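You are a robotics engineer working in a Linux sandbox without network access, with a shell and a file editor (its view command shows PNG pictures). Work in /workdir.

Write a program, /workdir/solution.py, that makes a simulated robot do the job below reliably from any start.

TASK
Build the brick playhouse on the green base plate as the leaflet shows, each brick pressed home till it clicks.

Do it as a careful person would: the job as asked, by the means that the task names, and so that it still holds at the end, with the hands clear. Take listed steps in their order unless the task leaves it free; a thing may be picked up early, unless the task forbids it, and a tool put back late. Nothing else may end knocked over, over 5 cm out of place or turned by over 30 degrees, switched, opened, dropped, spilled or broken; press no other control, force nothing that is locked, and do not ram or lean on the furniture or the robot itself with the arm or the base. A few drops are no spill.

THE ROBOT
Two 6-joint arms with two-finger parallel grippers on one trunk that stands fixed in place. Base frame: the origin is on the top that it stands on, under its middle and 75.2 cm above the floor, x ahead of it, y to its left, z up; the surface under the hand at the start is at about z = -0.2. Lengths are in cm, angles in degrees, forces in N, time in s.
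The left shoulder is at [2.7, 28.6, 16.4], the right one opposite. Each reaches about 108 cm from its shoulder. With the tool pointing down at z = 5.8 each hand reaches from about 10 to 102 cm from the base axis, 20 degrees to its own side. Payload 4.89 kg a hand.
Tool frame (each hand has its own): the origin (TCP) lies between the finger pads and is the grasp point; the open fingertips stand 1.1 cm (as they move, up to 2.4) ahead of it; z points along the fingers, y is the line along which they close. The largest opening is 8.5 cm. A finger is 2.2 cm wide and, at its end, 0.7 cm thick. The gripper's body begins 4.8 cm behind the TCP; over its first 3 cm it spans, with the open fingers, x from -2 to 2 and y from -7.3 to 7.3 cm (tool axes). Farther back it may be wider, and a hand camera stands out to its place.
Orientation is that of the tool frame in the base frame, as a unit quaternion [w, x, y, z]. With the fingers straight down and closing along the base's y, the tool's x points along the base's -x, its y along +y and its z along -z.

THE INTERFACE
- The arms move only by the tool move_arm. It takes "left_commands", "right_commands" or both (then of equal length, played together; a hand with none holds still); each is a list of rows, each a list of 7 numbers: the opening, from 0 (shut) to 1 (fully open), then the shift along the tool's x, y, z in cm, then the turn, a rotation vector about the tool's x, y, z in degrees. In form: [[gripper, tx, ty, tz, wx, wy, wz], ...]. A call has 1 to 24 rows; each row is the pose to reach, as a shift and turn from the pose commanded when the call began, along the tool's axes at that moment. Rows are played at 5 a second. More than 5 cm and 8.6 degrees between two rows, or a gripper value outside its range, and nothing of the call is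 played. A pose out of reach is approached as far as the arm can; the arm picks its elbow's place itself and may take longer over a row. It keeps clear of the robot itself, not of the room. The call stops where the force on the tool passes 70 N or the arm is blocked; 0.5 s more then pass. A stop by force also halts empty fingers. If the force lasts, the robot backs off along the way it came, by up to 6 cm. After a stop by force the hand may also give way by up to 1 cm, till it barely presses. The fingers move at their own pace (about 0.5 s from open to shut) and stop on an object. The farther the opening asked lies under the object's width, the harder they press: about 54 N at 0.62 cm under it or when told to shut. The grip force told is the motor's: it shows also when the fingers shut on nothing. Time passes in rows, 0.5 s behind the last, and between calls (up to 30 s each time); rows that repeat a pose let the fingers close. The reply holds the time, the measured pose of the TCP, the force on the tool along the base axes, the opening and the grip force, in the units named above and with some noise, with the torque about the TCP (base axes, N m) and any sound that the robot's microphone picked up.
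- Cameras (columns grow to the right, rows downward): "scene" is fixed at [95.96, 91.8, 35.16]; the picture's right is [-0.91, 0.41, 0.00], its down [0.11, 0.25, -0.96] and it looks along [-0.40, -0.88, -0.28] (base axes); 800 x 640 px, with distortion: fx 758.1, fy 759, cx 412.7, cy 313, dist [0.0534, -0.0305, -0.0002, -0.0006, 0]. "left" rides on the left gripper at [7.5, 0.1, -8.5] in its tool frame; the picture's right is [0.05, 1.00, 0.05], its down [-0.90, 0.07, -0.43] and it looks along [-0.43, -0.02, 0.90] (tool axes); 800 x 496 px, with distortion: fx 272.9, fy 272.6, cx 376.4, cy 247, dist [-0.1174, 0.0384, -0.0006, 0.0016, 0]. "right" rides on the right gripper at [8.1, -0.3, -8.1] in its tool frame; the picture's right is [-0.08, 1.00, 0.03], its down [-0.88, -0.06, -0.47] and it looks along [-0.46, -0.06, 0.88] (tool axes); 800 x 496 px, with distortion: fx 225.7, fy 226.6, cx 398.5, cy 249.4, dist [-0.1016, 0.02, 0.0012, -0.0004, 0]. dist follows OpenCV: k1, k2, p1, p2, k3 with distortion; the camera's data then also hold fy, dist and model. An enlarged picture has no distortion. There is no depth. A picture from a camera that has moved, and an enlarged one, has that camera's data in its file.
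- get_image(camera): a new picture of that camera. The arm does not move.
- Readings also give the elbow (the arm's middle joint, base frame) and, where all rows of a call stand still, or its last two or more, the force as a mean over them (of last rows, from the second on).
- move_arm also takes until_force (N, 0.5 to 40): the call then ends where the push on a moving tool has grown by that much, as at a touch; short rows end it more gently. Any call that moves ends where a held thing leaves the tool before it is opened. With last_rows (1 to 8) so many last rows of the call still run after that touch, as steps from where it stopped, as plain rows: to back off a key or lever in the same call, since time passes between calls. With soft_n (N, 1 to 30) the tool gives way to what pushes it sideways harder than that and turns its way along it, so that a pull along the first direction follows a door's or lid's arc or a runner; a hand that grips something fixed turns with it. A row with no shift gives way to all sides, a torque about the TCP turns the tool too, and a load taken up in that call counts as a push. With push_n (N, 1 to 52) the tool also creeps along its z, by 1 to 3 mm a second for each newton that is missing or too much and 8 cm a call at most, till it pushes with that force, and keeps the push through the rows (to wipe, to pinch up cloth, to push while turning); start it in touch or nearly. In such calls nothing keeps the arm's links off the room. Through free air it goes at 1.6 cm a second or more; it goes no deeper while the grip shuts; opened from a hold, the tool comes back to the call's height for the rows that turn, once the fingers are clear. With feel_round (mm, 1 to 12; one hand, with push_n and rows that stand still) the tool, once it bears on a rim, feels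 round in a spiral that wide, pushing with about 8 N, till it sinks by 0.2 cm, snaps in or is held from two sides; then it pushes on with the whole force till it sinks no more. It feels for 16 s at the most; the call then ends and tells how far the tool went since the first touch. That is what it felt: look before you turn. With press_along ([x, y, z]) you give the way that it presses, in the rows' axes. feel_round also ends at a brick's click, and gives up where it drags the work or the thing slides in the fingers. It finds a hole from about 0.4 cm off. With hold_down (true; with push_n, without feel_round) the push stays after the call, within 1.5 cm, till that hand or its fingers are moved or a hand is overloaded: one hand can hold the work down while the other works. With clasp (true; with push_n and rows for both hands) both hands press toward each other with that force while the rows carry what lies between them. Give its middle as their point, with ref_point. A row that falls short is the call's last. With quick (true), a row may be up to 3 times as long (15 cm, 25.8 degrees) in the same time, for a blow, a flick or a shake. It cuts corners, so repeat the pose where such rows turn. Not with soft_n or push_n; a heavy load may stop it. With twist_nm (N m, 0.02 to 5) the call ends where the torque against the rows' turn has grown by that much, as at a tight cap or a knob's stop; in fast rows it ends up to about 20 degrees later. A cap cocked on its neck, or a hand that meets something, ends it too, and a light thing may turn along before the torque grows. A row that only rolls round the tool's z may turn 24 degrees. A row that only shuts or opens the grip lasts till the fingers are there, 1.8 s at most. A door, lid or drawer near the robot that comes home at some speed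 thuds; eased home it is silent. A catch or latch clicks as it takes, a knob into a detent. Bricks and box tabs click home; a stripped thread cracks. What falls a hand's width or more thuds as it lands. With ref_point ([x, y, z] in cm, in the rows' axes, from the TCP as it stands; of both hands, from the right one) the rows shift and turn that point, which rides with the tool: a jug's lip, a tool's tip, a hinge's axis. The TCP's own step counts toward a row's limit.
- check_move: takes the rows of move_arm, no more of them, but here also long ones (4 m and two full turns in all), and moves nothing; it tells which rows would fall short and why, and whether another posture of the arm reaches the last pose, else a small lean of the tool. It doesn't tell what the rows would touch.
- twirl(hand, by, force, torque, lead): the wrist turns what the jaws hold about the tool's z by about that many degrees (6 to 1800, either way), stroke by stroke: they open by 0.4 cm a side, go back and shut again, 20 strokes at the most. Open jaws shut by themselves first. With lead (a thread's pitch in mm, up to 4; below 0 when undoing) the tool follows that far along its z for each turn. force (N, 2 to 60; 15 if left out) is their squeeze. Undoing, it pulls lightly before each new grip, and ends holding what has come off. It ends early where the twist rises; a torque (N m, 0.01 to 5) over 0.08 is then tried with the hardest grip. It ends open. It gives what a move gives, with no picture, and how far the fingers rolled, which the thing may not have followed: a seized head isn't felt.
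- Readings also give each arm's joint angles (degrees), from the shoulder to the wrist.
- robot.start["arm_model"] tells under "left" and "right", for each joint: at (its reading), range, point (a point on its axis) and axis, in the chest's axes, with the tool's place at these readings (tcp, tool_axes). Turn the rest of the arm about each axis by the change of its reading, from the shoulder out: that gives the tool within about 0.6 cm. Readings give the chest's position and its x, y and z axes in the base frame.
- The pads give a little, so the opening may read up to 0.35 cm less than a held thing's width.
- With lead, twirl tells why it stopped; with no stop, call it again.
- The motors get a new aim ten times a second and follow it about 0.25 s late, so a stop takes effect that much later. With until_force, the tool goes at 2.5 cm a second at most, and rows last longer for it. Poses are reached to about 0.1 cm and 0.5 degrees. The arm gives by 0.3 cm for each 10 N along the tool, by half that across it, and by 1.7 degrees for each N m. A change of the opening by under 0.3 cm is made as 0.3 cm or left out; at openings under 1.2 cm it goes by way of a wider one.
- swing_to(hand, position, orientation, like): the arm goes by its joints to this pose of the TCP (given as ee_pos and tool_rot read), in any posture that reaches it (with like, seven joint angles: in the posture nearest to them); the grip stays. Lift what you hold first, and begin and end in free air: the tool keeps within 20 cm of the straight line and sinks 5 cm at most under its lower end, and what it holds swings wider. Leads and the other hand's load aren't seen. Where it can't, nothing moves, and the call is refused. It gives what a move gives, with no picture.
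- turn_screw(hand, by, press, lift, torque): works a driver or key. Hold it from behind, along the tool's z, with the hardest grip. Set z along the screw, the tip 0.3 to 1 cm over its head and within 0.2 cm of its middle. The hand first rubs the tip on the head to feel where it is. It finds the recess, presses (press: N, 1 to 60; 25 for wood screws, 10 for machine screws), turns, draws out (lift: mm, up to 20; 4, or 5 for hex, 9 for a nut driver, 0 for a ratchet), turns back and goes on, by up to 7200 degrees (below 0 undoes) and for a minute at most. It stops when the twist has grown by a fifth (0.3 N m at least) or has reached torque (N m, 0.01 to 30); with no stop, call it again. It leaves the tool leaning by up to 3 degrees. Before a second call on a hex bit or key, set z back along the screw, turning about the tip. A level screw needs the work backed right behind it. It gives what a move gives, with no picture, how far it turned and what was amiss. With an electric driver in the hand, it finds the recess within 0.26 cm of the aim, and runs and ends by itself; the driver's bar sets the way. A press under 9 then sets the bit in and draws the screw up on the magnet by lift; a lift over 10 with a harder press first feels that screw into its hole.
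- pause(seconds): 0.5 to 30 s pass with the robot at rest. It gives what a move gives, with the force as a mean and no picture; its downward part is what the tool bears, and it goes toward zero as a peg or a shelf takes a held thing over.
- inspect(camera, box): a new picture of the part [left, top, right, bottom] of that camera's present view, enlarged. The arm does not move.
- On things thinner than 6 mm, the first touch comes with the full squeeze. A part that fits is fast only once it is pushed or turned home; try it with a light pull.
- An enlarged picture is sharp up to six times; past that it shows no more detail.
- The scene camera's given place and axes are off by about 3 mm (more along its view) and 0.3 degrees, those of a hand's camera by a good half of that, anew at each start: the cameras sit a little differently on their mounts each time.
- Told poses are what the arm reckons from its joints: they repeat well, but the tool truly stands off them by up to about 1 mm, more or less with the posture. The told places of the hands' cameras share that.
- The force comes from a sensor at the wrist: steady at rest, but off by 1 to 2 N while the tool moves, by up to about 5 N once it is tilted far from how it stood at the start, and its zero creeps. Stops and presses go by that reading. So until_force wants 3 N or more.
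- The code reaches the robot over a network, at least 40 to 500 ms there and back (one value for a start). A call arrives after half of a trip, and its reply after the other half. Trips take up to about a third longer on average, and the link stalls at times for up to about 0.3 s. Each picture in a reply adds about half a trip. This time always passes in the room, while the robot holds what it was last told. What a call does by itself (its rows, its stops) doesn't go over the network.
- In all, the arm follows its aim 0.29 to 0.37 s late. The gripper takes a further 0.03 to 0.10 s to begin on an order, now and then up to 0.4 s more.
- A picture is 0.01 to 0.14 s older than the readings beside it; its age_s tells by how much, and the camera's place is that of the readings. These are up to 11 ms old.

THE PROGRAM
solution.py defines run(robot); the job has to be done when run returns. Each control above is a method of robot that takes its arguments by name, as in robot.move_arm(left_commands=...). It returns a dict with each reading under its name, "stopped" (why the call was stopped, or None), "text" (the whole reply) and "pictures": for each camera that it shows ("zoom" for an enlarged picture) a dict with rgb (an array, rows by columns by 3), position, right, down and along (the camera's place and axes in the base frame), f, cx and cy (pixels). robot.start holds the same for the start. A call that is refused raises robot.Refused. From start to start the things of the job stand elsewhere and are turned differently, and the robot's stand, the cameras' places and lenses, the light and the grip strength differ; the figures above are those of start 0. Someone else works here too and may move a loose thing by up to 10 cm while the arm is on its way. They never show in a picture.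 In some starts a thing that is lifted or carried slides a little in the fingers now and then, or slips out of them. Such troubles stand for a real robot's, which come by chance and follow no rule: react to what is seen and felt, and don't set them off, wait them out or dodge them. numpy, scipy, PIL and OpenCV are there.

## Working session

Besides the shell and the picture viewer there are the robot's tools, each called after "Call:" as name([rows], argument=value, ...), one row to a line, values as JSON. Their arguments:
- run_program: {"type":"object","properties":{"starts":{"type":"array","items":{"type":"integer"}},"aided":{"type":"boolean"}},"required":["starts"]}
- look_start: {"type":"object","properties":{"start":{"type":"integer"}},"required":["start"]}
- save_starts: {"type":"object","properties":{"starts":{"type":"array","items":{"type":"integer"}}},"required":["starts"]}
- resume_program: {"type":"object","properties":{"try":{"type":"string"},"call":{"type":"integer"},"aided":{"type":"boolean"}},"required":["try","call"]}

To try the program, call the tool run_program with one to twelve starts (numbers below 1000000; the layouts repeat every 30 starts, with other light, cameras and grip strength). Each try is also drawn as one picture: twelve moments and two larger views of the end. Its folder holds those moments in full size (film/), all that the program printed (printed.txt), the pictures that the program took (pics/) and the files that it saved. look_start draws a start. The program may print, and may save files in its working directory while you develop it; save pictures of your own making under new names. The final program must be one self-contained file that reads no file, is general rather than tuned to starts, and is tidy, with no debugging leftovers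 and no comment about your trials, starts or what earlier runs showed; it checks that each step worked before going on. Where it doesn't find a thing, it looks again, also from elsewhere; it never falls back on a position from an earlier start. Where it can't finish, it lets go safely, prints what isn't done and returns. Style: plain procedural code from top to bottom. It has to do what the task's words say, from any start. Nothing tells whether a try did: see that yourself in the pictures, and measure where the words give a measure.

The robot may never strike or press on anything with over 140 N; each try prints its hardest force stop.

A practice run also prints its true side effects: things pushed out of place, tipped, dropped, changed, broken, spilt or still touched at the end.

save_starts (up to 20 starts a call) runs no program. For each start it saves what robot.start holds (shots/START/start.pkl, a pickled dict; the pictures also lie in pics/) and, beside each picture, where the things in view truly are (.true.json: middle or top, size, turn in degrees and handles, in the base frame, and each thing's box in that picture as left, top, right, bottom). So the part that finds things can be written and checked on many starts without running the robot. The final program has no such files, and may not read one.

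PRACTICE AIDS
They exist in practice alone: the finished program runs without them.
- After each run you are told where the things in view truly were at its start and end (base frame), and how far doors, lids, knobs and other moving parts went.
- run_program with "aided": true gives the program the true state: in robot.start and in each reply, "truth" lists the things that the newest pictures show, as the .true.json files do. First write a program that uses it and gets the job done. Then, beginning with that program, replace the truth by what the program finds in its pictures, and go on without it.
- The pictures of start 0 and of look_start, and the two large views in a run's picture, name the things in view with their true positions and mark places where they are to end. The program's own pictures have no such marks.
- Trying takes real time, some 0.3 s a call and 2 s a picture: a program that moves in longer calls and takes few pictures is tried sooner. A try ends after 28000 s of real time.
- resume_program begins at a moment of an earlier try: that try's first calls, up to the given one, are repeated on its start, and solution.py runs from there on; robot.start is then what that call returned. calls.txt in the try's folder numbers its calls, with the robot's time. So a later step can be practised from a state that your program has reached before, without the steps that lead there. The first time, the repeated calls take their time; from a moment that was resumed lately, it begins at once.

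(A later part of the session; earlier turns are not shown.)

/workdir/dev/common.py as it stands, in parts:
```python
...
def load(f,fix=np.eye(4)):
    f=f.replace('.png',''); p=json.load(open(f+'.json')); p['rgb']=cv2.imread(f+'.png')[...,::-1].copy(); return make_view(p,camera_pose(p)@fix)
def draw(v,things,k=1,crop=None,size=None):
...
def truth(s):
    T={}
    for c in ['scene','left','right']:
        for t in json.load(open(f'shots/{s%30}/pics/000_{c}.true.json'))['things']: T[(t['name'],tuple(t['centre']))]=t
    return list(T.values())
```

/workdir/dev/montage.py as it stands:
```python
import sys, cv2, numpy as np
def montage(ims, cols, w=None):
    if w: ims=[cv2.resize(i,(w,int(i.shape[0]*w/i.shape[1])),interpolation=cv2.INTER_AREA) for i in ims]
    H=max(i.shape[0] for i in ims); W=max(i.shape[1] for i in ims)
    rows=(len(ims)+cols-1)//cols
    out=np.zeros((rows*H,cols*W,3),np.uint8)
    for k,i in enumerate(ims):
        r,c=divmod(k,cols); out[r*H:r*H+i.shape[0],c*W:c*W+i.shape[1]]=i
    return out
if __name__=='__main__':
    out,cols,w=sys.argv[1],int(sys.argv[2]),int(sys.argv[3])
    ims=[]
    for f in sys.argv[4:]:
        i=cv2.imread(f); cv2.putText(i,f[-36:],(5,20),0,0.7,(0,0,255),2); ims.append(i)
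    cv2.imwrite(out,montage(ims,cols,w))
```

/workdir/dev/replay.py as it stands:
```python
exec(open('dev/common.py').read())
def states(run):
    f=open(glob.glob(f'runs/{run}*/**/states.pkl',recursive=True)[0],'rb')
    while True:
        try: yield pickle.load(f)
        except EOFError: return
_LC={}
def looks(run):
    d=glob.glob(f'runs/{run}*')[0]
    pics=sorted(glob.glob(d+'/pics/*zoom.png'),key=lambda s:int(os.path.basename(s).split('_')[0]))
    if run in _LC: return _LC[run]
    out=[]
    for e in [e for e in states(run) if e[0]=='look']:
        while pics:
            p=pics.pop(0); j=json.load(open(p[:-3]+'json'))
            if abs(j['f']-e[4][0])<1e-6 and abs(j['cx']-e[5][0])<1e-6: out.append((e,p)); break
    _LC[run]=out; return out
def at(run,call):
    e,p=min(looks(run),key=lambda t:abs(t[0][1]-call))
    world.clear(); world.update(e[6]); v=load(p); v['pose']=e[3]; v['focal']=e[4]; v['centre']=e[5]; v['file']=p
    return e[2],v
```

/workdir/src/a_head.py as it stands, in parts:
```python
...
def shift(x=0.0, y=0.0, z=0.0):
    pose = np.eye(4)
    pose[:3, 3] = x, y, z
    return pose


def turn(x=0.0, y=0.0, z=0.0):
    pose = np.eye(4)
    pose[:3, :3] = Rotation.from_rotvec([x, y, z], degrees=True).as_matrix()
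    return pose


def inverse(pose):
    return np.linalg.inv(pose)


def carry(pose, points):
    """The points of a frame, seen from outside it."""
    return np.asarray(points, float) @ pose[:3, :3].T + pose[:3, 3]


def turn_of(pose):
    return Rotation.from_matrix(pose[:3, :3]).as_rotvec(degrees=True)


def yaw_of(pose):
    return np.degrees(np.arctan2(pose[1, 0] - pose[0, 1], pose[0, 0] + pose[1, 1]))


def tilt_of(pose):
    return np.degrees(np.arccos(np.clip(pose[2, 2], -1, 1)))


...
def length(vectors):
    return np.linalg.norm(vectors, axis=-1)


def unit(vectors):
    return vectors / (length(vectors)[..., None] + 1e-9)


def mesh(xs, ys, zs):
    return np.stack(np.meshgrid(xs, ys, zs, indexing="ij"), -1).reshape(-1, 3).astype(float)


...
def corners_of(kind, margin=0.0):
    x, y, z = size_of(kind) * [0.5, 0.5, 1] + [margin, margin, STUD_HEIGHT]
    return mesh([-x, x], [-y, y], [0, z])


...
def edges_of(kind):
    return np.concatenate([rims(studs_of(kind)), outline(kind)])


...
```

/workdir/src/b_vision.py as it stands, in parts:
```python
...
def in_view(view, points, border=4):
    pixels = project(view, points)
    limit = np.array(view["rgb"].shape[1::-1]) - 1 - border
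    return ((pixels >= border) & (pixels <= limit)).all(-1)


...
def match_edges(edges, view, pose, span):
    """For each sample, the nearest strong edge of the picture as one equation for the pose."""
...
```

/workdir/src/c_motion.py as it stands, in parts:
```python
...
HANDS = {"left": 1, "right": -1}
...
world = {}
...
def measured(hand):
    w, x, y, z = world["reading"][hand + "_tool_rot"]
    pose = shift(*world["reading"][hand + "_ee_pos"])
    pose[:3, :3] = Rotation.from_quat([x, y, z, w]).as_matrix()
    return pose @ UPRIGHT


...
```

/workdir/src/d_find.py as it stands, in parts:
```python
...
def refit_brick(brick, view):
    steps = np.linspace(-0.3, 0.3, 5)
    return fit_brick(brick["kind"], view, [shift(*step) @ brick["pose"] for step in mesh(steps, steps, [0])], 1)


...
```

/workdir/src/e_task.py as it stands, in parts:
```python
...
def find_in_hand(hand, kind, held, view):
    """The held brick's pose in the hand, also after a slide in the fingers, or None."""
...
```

View /tmp/a.png

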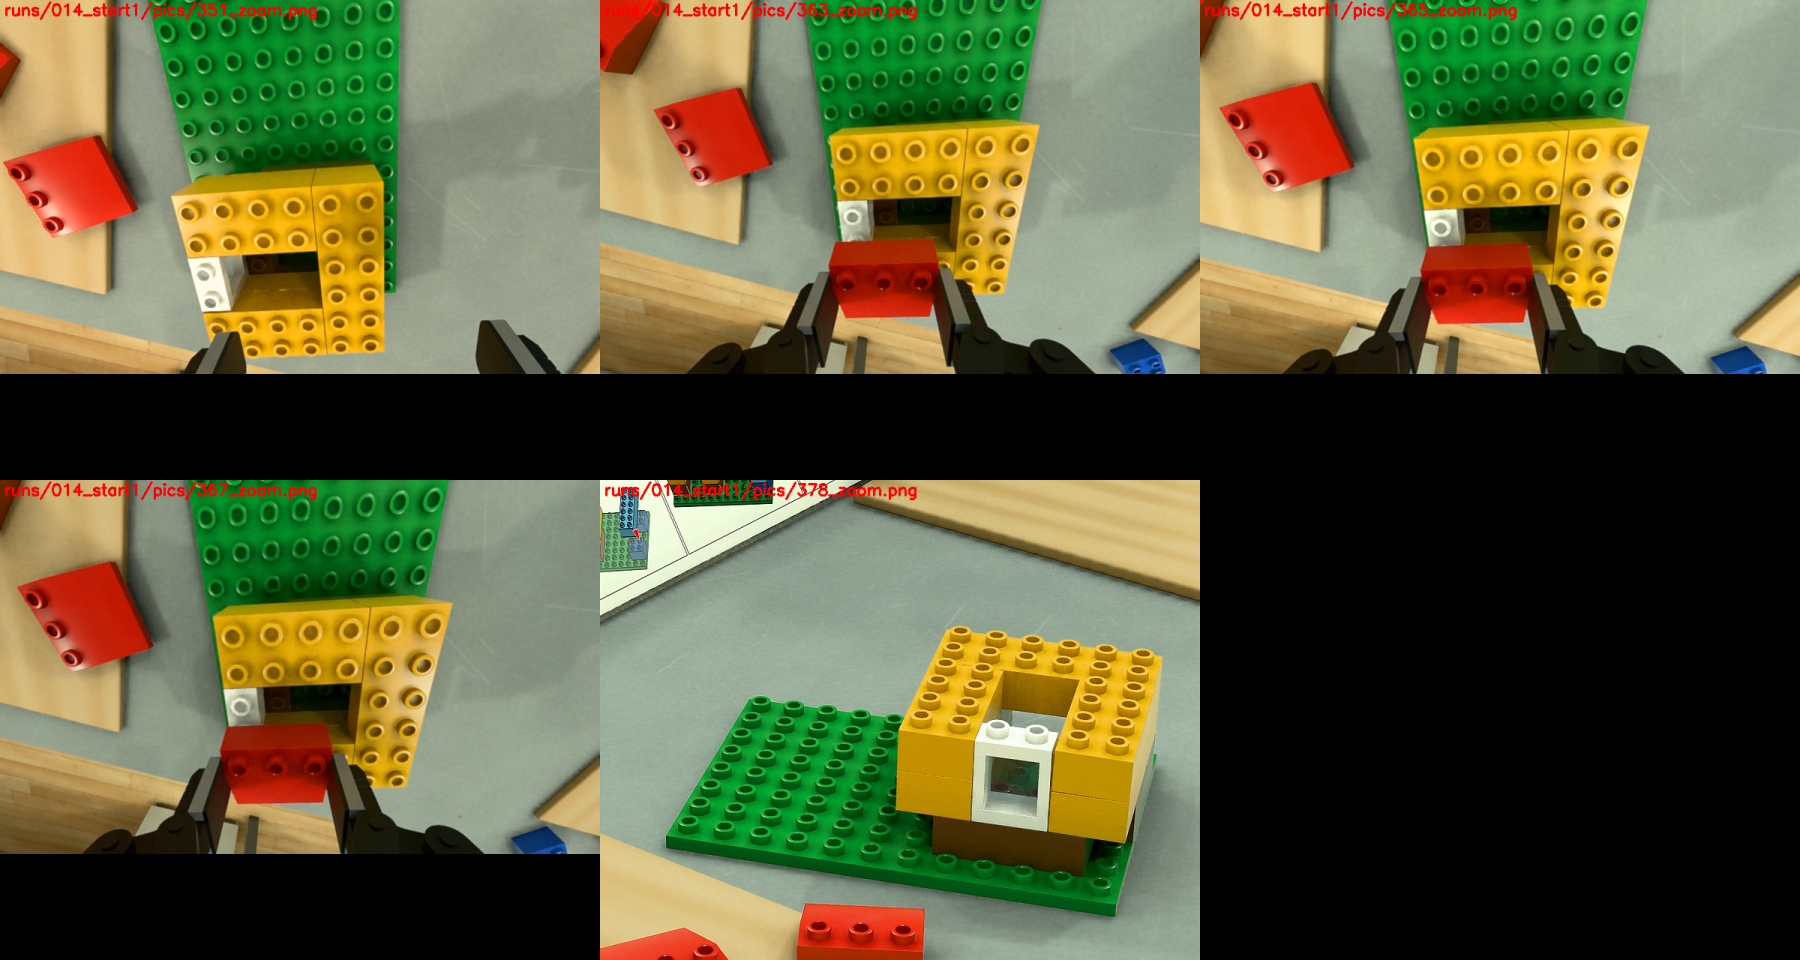

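```bash
cd /workdir && python3 - <<'E'
exec(open('/workdir/dev/replay.py').read())
ims=[]
print([e[1] for e,p in looks('014_start1') if e[1]>300])
hand,v=at('014_start1',312); b=[b for b in world['loose'] if b['kind']=='roof slope' and b['pose'][0,3]<45][0]; b=refit_brick(b,v); print(b['pose'][:3,3],tilt_of(b['pose']),b['quality'])
ims.append(draw(v,[b],crop=carry(b['pose'],corners_of(b['kind'],.4)),size=800))
for c,kind,held in ((320,'roof slope',shift(.54,0,-3.4)@turn(z=90)),):
    hand,v=at('014_start1',c)
    h=find_in_hand(hand,kind,held,v); P=measured(hand)@h; print(h[:3,3])
    ims.append(draw(v,[{'kind':kind,'pose':P}],crop=carry(P,corners_of(kind,.4)),size=800))
cv2.imwrite('/tmp/a.png',np.hstack(ims))
print([t for t in truth(1) if 'red' in t['name']][0])
E
grep -E "^\[31[0-9]\]" runs/014_start1/log.txt | cut -c1-200; ls runs/014_start1/film
```

```text
[303, 307, 310, 312, 318, 320, 322, 324, 326, 328, 330]
[ 40.82 -33.85   0.34] 3.087901760872899 0.9075520833333333
[ 0.55 -0.02 -3.41]
{'name': 'red three-by-three sloped brick', 'centre': [62.2, -14.0, 1.5], 'size': [4.8, 4.8, 2.3], 'yaw': 122.0, 'tilt': 0, 'foot_top_z': [0.3, 2.6], 'box': [641, 218, 689, 268]}
[310]   choose_pick = pick(right roof slope [ 40.79 -33.89   0.32]y138.4t[-1.7  0.1] q0.98 tips[0.   0.6  0.92]y-90.0t[0. 0.] w4.8 gap5.8 c-0.3)   
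[314]      move r 4 [ 40.31 -34.44   3.44]y48.3t[-0.1 -3.1] F [0.4, 0.3, 0.5] T [-0.04, 0.06, -0.02] gap 5.71
[316]   take = [ 0.6  0.  -3.1]y90.0t[0. 0.]   
[318]   find_in_hand = [ 0.52 -0.03 -3.4 ]y89.9t[1.4 0. ]   q0.86 gap4.76
[318]   track_plate = True [57.22 -2.11 -0.58]y-159.2t[ 0.1 -0. ]  
[318]   seat_error = (0.062, 1.700, 1.767)   
[319]     move r 5 [64.27 -1.95  9.9 ]y21.0t[ 0.2 -1.7] F [0.3, 0.1, 0.8] T [0.01, 0.08, -0.01] gap 4.76 heard: pop stopped in row 12 
00_0s.png
01_27s.png
02_59s.png
03_82s.png
04_106s.png
05_133s.png
06_182s.png
07_225s.png
08_281s.png
09_351s.png
10_462s.png
11_537s.png
```

View /tmp/a.png

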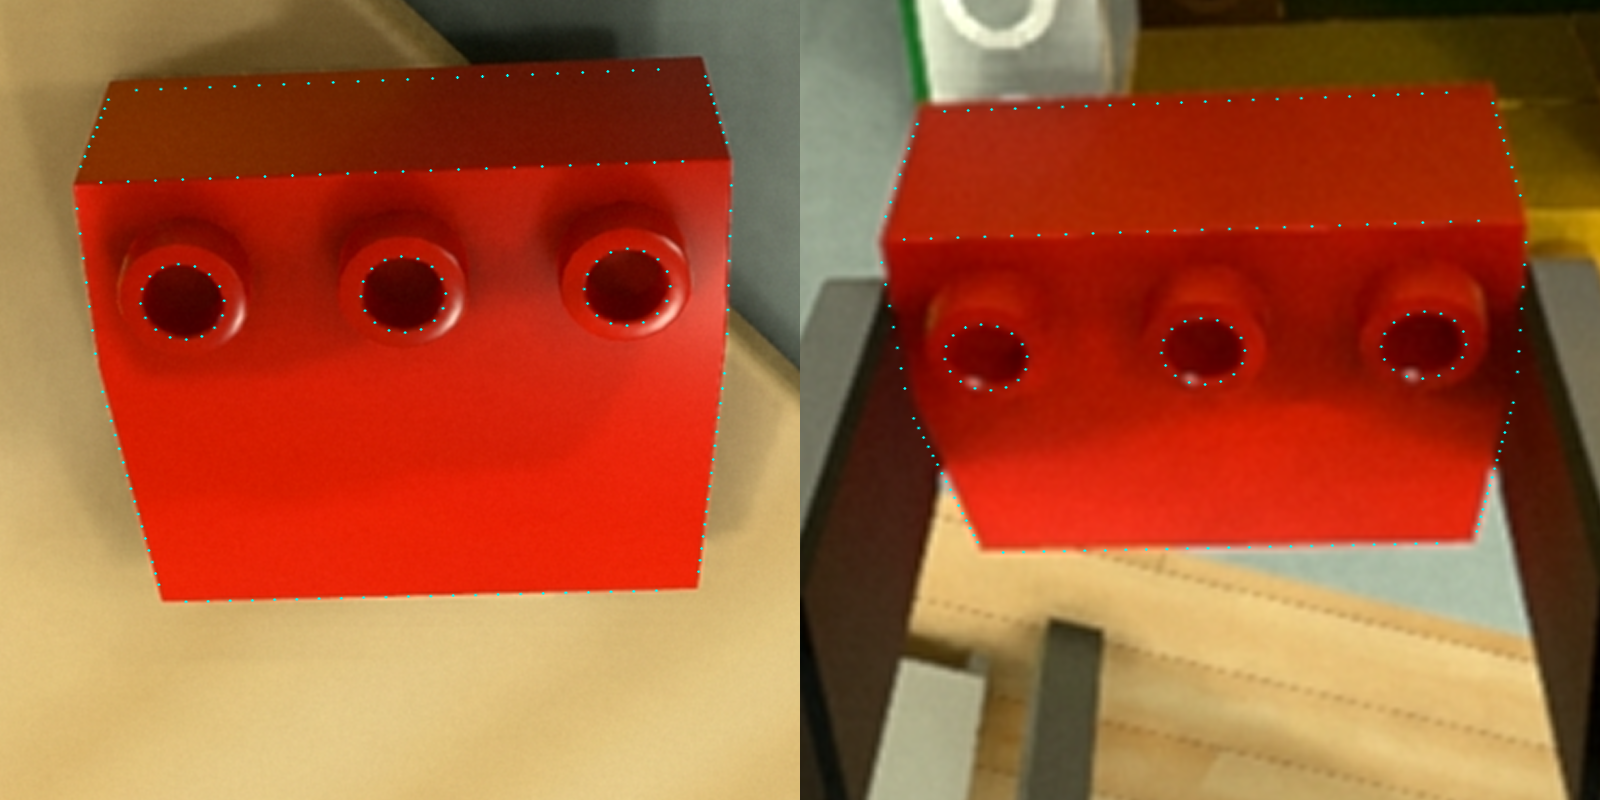

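```bash
cd /workdir && python3 - <<'E'
exec(open('/workdir/dev/replay.py').read())
D=[]
for run in ('014_start1','014_start2','014_start4'):
    for e,p in looks(run):
        if e[1]<28: continue
        hand,v=at(run,e[1])
        for b in world['loose']:
            if b['kind']=='roof slope' and in_view(v,carry(b['pose'],corners_of(b['kind'],.5))).all() and tilt_of(b['pose'])<5: D.append((v,b))
print(len(D))
for h in (0.0,0.1,0.15,0.2,0.25,0.3,0.35,0.45):
    EAVE_HEIGHT=h+1e-3; R=[]
    for v,b in D:
        P=shift(*b['pose'][:3,3])@turn(z=yaw_of(b['pose']))
        r=refit_brick(dict(b,pose=P),v); t=turn_of(turn(z=-yaw_of(r['pose']))@r['pose']); R.append((t[0],t[1],r['quality'],r['pose'][2,3]))
    R=np.array(R); R=R[R[:,2]>.7]; print(h,len(R),np.median(R,0).round(3).tolist(),np.median(abs(R[:,:2]),0),R[:,2].mean())
E
```

```text
23
0.0 23 [-0.32, 0.214, 0.885, 0.303] [0.44 0.26] 0.886855968200262
0.1 23 [-0.371, 0.187, 0.87, 0.313] [0.46 0.26] 0.8872442841537932
0.15 23 [-0.314, 0.236, 0.879, 0.349] [0.47 0.27] 0.8816758276802517
0.2 23 [-0.329, 0.218, 0.879, 0.347] [0.41 0.24] 0.8773981694903222
0.25 23 [-0.282, 0.228, 0.877, 0.339] [0.38 0.28] 0.8711372470660246
0.3 23 [-0.272, 0.219, 0.859, 0.318] [0.4  0.35] 0.8718067842441121
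0.35 23 [-0.202, 0.164, 0.868, 0.322] [0.43 0.26] 0.8760596082654086
0.45 23 [-0.303, 0.265, 0.892, 0.303] [0.38 0.32] 0.888998424503287
```

```bash
cd /workdir && cat > dev/t7.py <<'E'
exec(open('/workdir/dev/replay.py').read())
D=[]
for run in ('014_start1','014_start2','014_start4'):
    fin=[e for e in states(run) if e[0]=='brick'][0][2]['loose']
    for e,p in looks(run):
        if e[1]<26: continue
        hand,v=at(run,e[1])
        for b in fin:
            if b['kind']=='roof slope' and in_view(v,carry(b['pose'],corners_of(b['kind'],.5))).all() and tilt_of(b['pose'])<5: D.append((v,b))
E
python3 - <<'E'
exec(open('/workdir/dev/t7.py').read())
def side(d):
    v,b=d; e=unit(carry(inverse(b['pose']),v['pose'][:3,3])); return e
ims=[]
for key in (lambda d:-abs(side(d)[0]),lambda d:side(d)[1]):
  for v,b in sorted(D,key=key)[:3]:
    r=refit_brick(b,v); print(side((v,b)),tilt_of(r['pose']),r['quality']); ims.append(draw(v,[r],crop=carry(r['pose'],corners_of(b['kind'],.1)),size=560))
cv2.imwrite('/tmp/a.png',montage(ims,3))
E
```

```text
[ 0.42 -0.04  0.91] 0.4232806044064799 0.8833333333333333
[0.41 0.01 0.91] 0.5592237771529661 0.8958333333333333
[0.37 0.21 0.91] 2.0406774264196614 0.8583333333333334
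[ 0.03 -0.67  0.74] 3.2066091977436537 0.8080357142857143
[ 0.09 -0.52  0.85] 0.6823757777695154 0.9196428571428572
[-0.02 -0.51  0.86] 0.8221356352616647 0.8482142857142857
```

View /tmp/a.png

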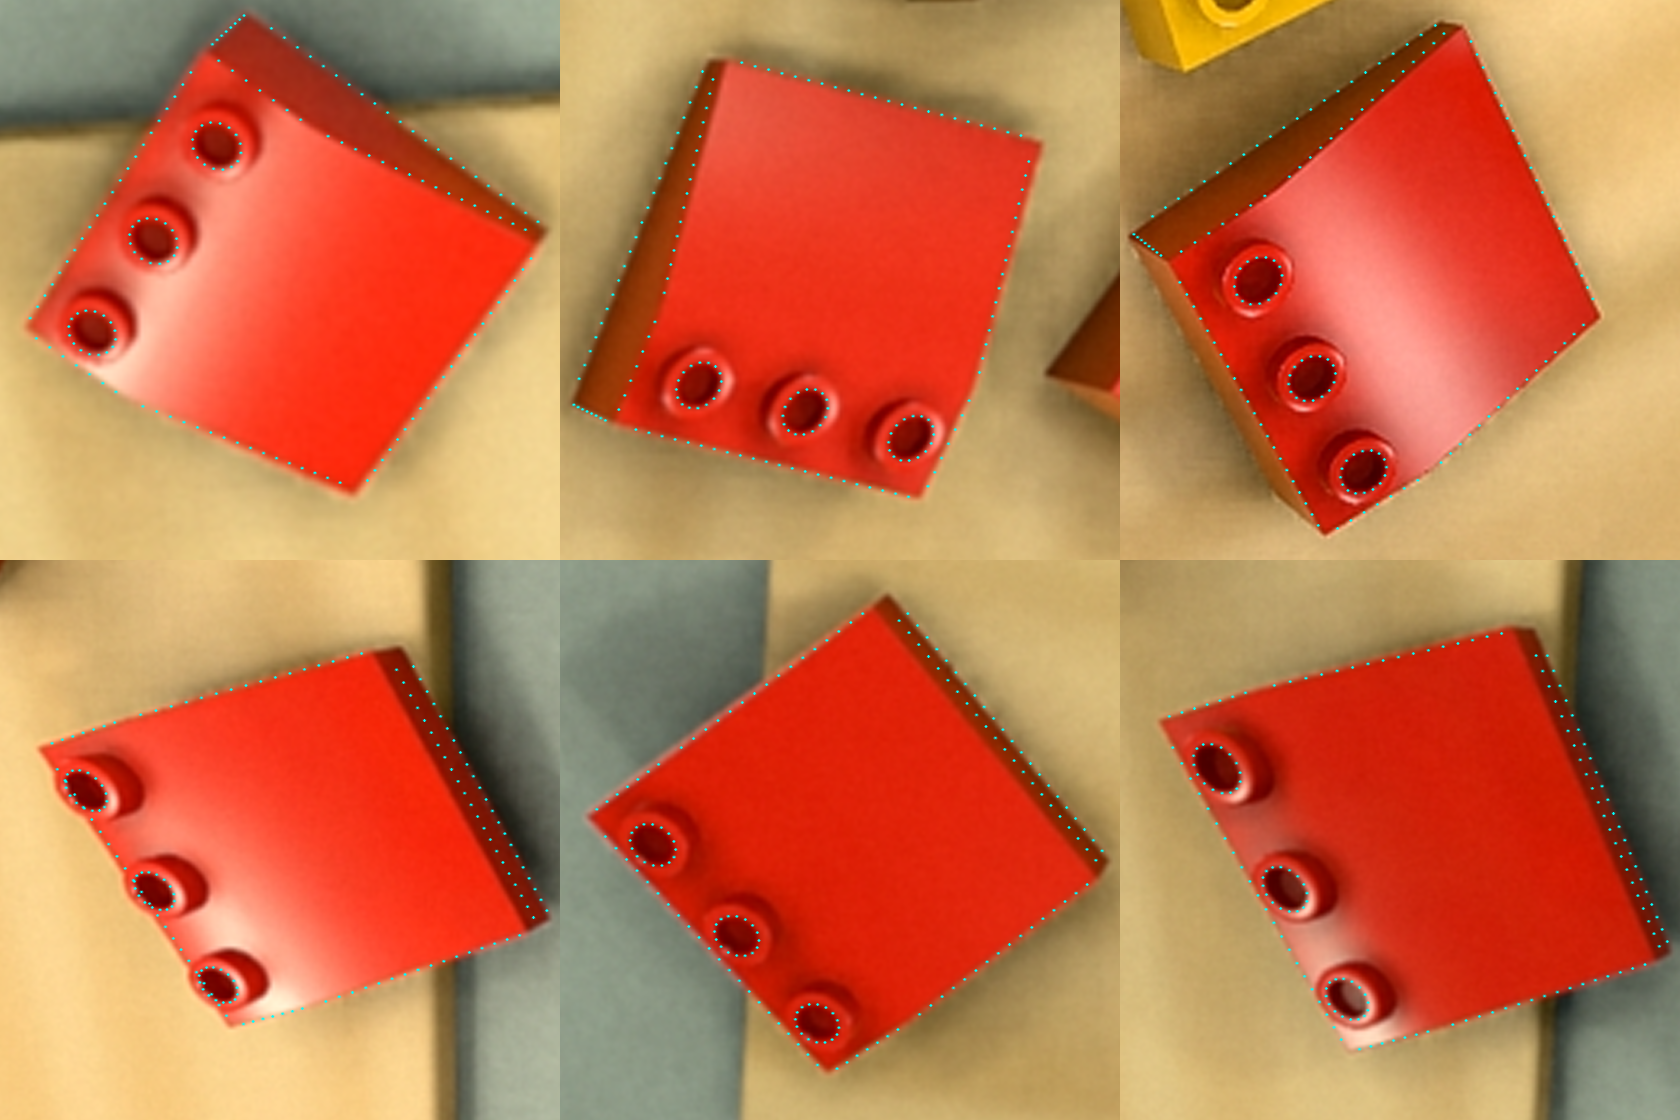

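```bash
cd /workdir && python3 - <<'E'
exec(open('/workdir/dev/t7.py').read())
_s=size_of
for m in (0.05,0.02):
  def size_of(k): return _s(k)+[0.05-m,0.05-m,0]
  for h in (0.5,0.55,0.58,0.61,0.64,0.68):
    EAVE_HEIGHT=h; R=[]
    for v,b in D:
        r=refit_brick(b,v); r=refit_brick(r,v); t=turn_of(turn(z=-yaw_of(r['pose']))@r['pose']); sl,mi,fo,isr=match_edges(edges_of('roof slope'),v,r['pose'],.07)
        R.append((t[0],t[1],r['quality'],r['pose'][2,3],np.minimum(abs(mi[fo]),.04).mean()))
    R=np.array(R); R=R[R[:,2]>.7]; print(m,h,len(R),np.median(R,0).round(4).tolist(),np.median(abs(R[:,:2]),0),R[:,2].mean())
E
```

```text
0.05 0.5 36 [-0.3015, 0.1867, 0.9057, 0.2963, 0.0133] [0.46 0.32] 0.9032294355843111
0.05 0.55 36 [-0.3208, 0.1656, 0.9356, 0.2828, 0.0124] [0.37 0.31] 0.9191717161567983
0.05 0.58 36 [-0.2436, 0.1474, 0.9351, 0.2926, 0.0116] [0.34 0.28] 0.9301500074985992
0.05 0.61 36 [-0.2447, 0.1612, 0.9485, 0.284, 0.0109] [0.33 0.26] 0.9398491559377169
0.05 0.64 36 [-0.2205, 0.1691, 0.9519, 0.279, 0.0104] [0.29 0.25] 0.9443800701740839
0.05 0.68 36 [-0.1466, 0.1412, 0.9647, 0.2558, 0.01] [0.24 0.21] 0.9532733545270733
0.02 0.5 36 [-0.5511, 0.1441, 0.9073, 0.138, 0.0124] [0.65 0.34] 0.9093705348911103
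0.02 0.55 36 [-0.4927, 0.1615, 0.9268, 0.1443, 0.0116] [0.51 0.31] 0.9225342685637494
0.02 0.58 36 [-0.4553, 0.1561, 0.9379, 0.1365, 0.0112] [0.47 0.25] 0.9304305698847879
0.02 0.61 36 [-0.3992, 0.1167, 0.9534, 0.1398, 0.0109] [0.44 0.25] 0.9406749370949006
0.02 0.64 36 [-0.3155, 0.0969, 0.9521, 0.1236, 0.0105] [0.37 0.28] 0.9487551417270601
0.02 0.68 36 [-0.2148, 0.1079, 0.9697, 0.1081, 0.0104] [0.26 0.21] 0.9543638747677031
```

```bash
cd /workdir && python3 - <<'E'
exec(open('/workdir/dev/t7.py').read())
_s=size_of
for m in (0.04,):
  def size_of(k): return _s(k)+[0.05-m,0.05-m,0]
  for h in (0.66,0.7,0.73,0.76,0.8):
    EAVE_HEIGHT=h; R=[]
    for v,b in D:
        r=refit_brick(b,v); r=refit_brick(r,v); t=turn_of(turn(z=-yaw_of(r['pose']))@r['pose']); sl,mi,fo,isr=match_edges(edges_of('roof slope'),v,r['pose'],.07)
        R.append((t[0],t[1],r['quality'],r['pose'][2,3],np.minimum(abs(mi[fo]),.04).mean()))
    R=np.array(R); R=R[R[:,2]>.7]; print(m,h,len(R),np.median(R,0).round(4).tolist(),np.median(abs(R[:,:2]),0),R[:,2].mean())
# z of level bricks over table, by kind, for sizes and stud heights
from collections import defaultdict
EAVE_HEIGHT=0.7
D=[]
for run in ('014_start1','014_start2','014_start4'):
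    fin=[e for e in states(run) if e[0]=='brick'][0][2]['loose']
    for e,p in looks(run):
        if e[1]<26: continue
        hand,v=at(run,e[1])
        for b in (fin if e[1]<50 else world['loose']):
            if in_view(v,carry(b['pose'],corners_of(b['kind'],.5))).all() and tilt_of(b['pose'])<3 and b['pose'][2,3]-world['table']>.5: D.append((v,b,world['table']))
for m,sh in ((0.05,.44),(0.04,.44),(0.04,.46),(0.04,.42)):
    STUD_HEIGHT=sh; R=defaultdict(list)
    for v,b,t in D:
        r=refit_brick(b,v); r=refit_brick(r,v); sl,mi,fo,isr=match_edges(edges_of(b['kind']),v,r['pose'],.07)
        if r['quality']>.7: R[b['kind']].append((r['pose'][2,3]-t,np.minimum(abs(mi[fo]),.04).mean()))
    print(m,sh,{k:np.median(x,0)[0].round(2) for k,x in R.items()},np.mean([y[1] for x in R.values() for y in x]))
E
```

```text
0.04 0.66 36 [-0.2254, 0.1734, 0.9635, 0.2157, 0.0102] [0.28 0.23] 0.951517148545779
0.04 0.7 36 [-0.0534, 0.0917, 0.9645, 0.1941, 0.0097] [0.19 0.24] 0.9537198722597814
0.04 0.73 36 [0.0886, 0.0947, 0.9608, 0.1888, 0.0096] [0.22 0.24] 0.9550732399775674
0.04 0.76 36 [0.1791, 0.0528, 0.9576, 0.19, 0.0099] [0.28 0.24] 0.9520845946554201
0.04 0.8 36 [0.2874, 0.1184, 0.9486, 0.1872, 0.0102] [0.39 0.21] 0.9446741766479767
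0.05 0.44 {'light blue 2x6': np.float64(0.83), 'roof slope': np.float64(0.82), 'yellow 2x6': np.float64(0.82), 'brown 2x4': np.float64(0.84), 'yellow 2x4': np.float64(0.8), 'yellow 2x2': np.float64(0.83), 'blue 2x2': np.float64(0.82), 'window': np.float64(0.83), 'grey 2x2': np.float64(0.76)} 0.011291346448783357
0.04 0.44 {'light blue 2x6': np.float64(0.82), 'roof slope': np.float64(0.76), 'yellow 2x6': np.float64(0.78), 'brown 2x4': np.float64(0.8), 'yellow 2x4': np.float64(0.78), 'yellow 2x2': np.float64(0.79), 'blue 2x2': np.float64(0.76), 'window': np.float64(0.75), 'grey 2x2': np.float64(0.69)} 0.011186431806386954
0.04 0.46 {'light blue 2x6': np.float64(0.8), 'roof slope': np.float64(0.74), 'yellow 2x6': np.float64(0.77), 'brown 2x4': np.float64(0.78), 'yellow 2x4': np.float64(0.76), 'yellow 2x2': np.float64(0.75), 'blue 2x2': np.float64(0.73), 'window': np.float64(0.76), 'grey 2x2': np.float64(0.67)} 0.011599063924672222
0.04 0.42 {'light blue 2x6': np.float64(0.83), 'roof slope': np.float64(0.78), 'yellow 2x6': np.float64(0.83), 'brown 2x4': np.float64(0.83), 'yellow 2x4': np.float64(0.8), 'yellow 2x2': np.float64(0.81), 'blue 2x2': np.float64(0.74), 'window': np.float64(0.76), 'grey 2x2': np.float64(0.73)} 0.010965920453463082
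```

```bash
cd /workdir && grep -h -o "stopped in row.\{0,260\}" runs/00*/printed.txt | sort | uniq | head -3; grep -h "heard" runs/01[1-4]*/log.txt | grep -o "heard: [a-z, ]*" | sort | uniq -c; head -c 600 runs/014_start4/film/../calls.txt >/dev/null; python3 dev/montage.py /tmp/a.png 2 800 runs/014_start4/film/11* $(ls runs/014_start4/pics/*zoom.png | tail -1)
```

```text
stopped in row 10 (l []
stopped in row 11 (left hand): the force on the tool changed by as much as was asked; the commanded pose now lies on the row's line, as far along as the tool got ["stopped in row 11 (left hand): the force on the tool changed by as much as was asked; the commanded pose now l
stopped in row 12 (left hand): the force on the tool changed by as much as was asked; the commanded pose now lies on the row's line, as far along as the tool got ["stopped in row 12 (left hand): the force on the tool changed by as much as was asked; the commanded pose now l
     33 heard: click
      1 heard: pop stopped in row 
```

View /tmp/a.png

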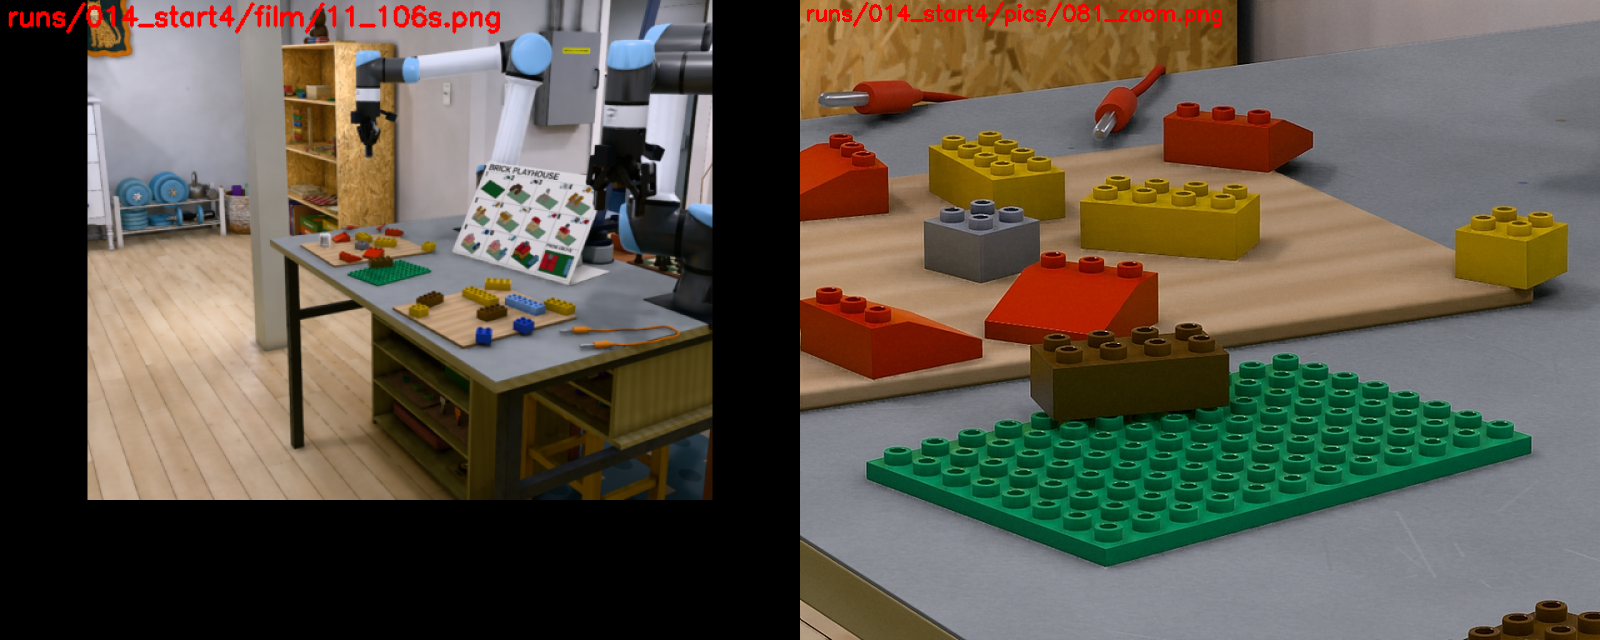

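```bash
cd /workdir
python3 - <<'E'
exec(open('/workdir/dev/common.py').read())
st=pickle.load(open('shots/0/start.pkl','rb')); m=st['arm_model']['left']; print(m['point'],m['tcp'],m['at'],m['range'])
for s in range(30):
    T=truth(s); p=[t for t in T if 'plate' in t['name']][0]; P=shift(*p['centre'])@turn(z=p['yaw']); st=pickle.load(open(f'shots/{s}/start.pkl','rb'))
    pts=carry(P,mesh([-8,8],[-3.2,3.2],[0]))
    d=[length(pts[:,:2]-st['arm_model'][h]['point'][0][:2]).max().round() for h in HANDS]
    if max(d)>78: print(s,p['centre'],p['yaw'],d)
E
```

```text
[[6.0, 42.0, 0.0], [2.71, 28.6, 0.0], [2.71, 28.6, 0.0], [19.44, 37.98, 40.13], [56.87, 28.79, 32.99], [53.84, 16.46, 32.99], [63.57, 14.07, 23.0]] [63.59, 14.07, 8.8] [13.79, 19.24, 0.0, 81.25, 100.58, 90.02, 13.75] [[-170.0, 170.0], [-95.0, 112.0], [0.0, 0.0], [2.0, 164.0], [-66.0, 273.0], [-170.0, 170.0], [-175.0, 175.0]]
4 [59.9, -15.6, 0.3] 12.0 [np.float64(86.0), np.float64(69.0)]
21 [61.6, 2.8, -0.1] -146.0 [np.float64(74.0), np.float64(80.0)]
```

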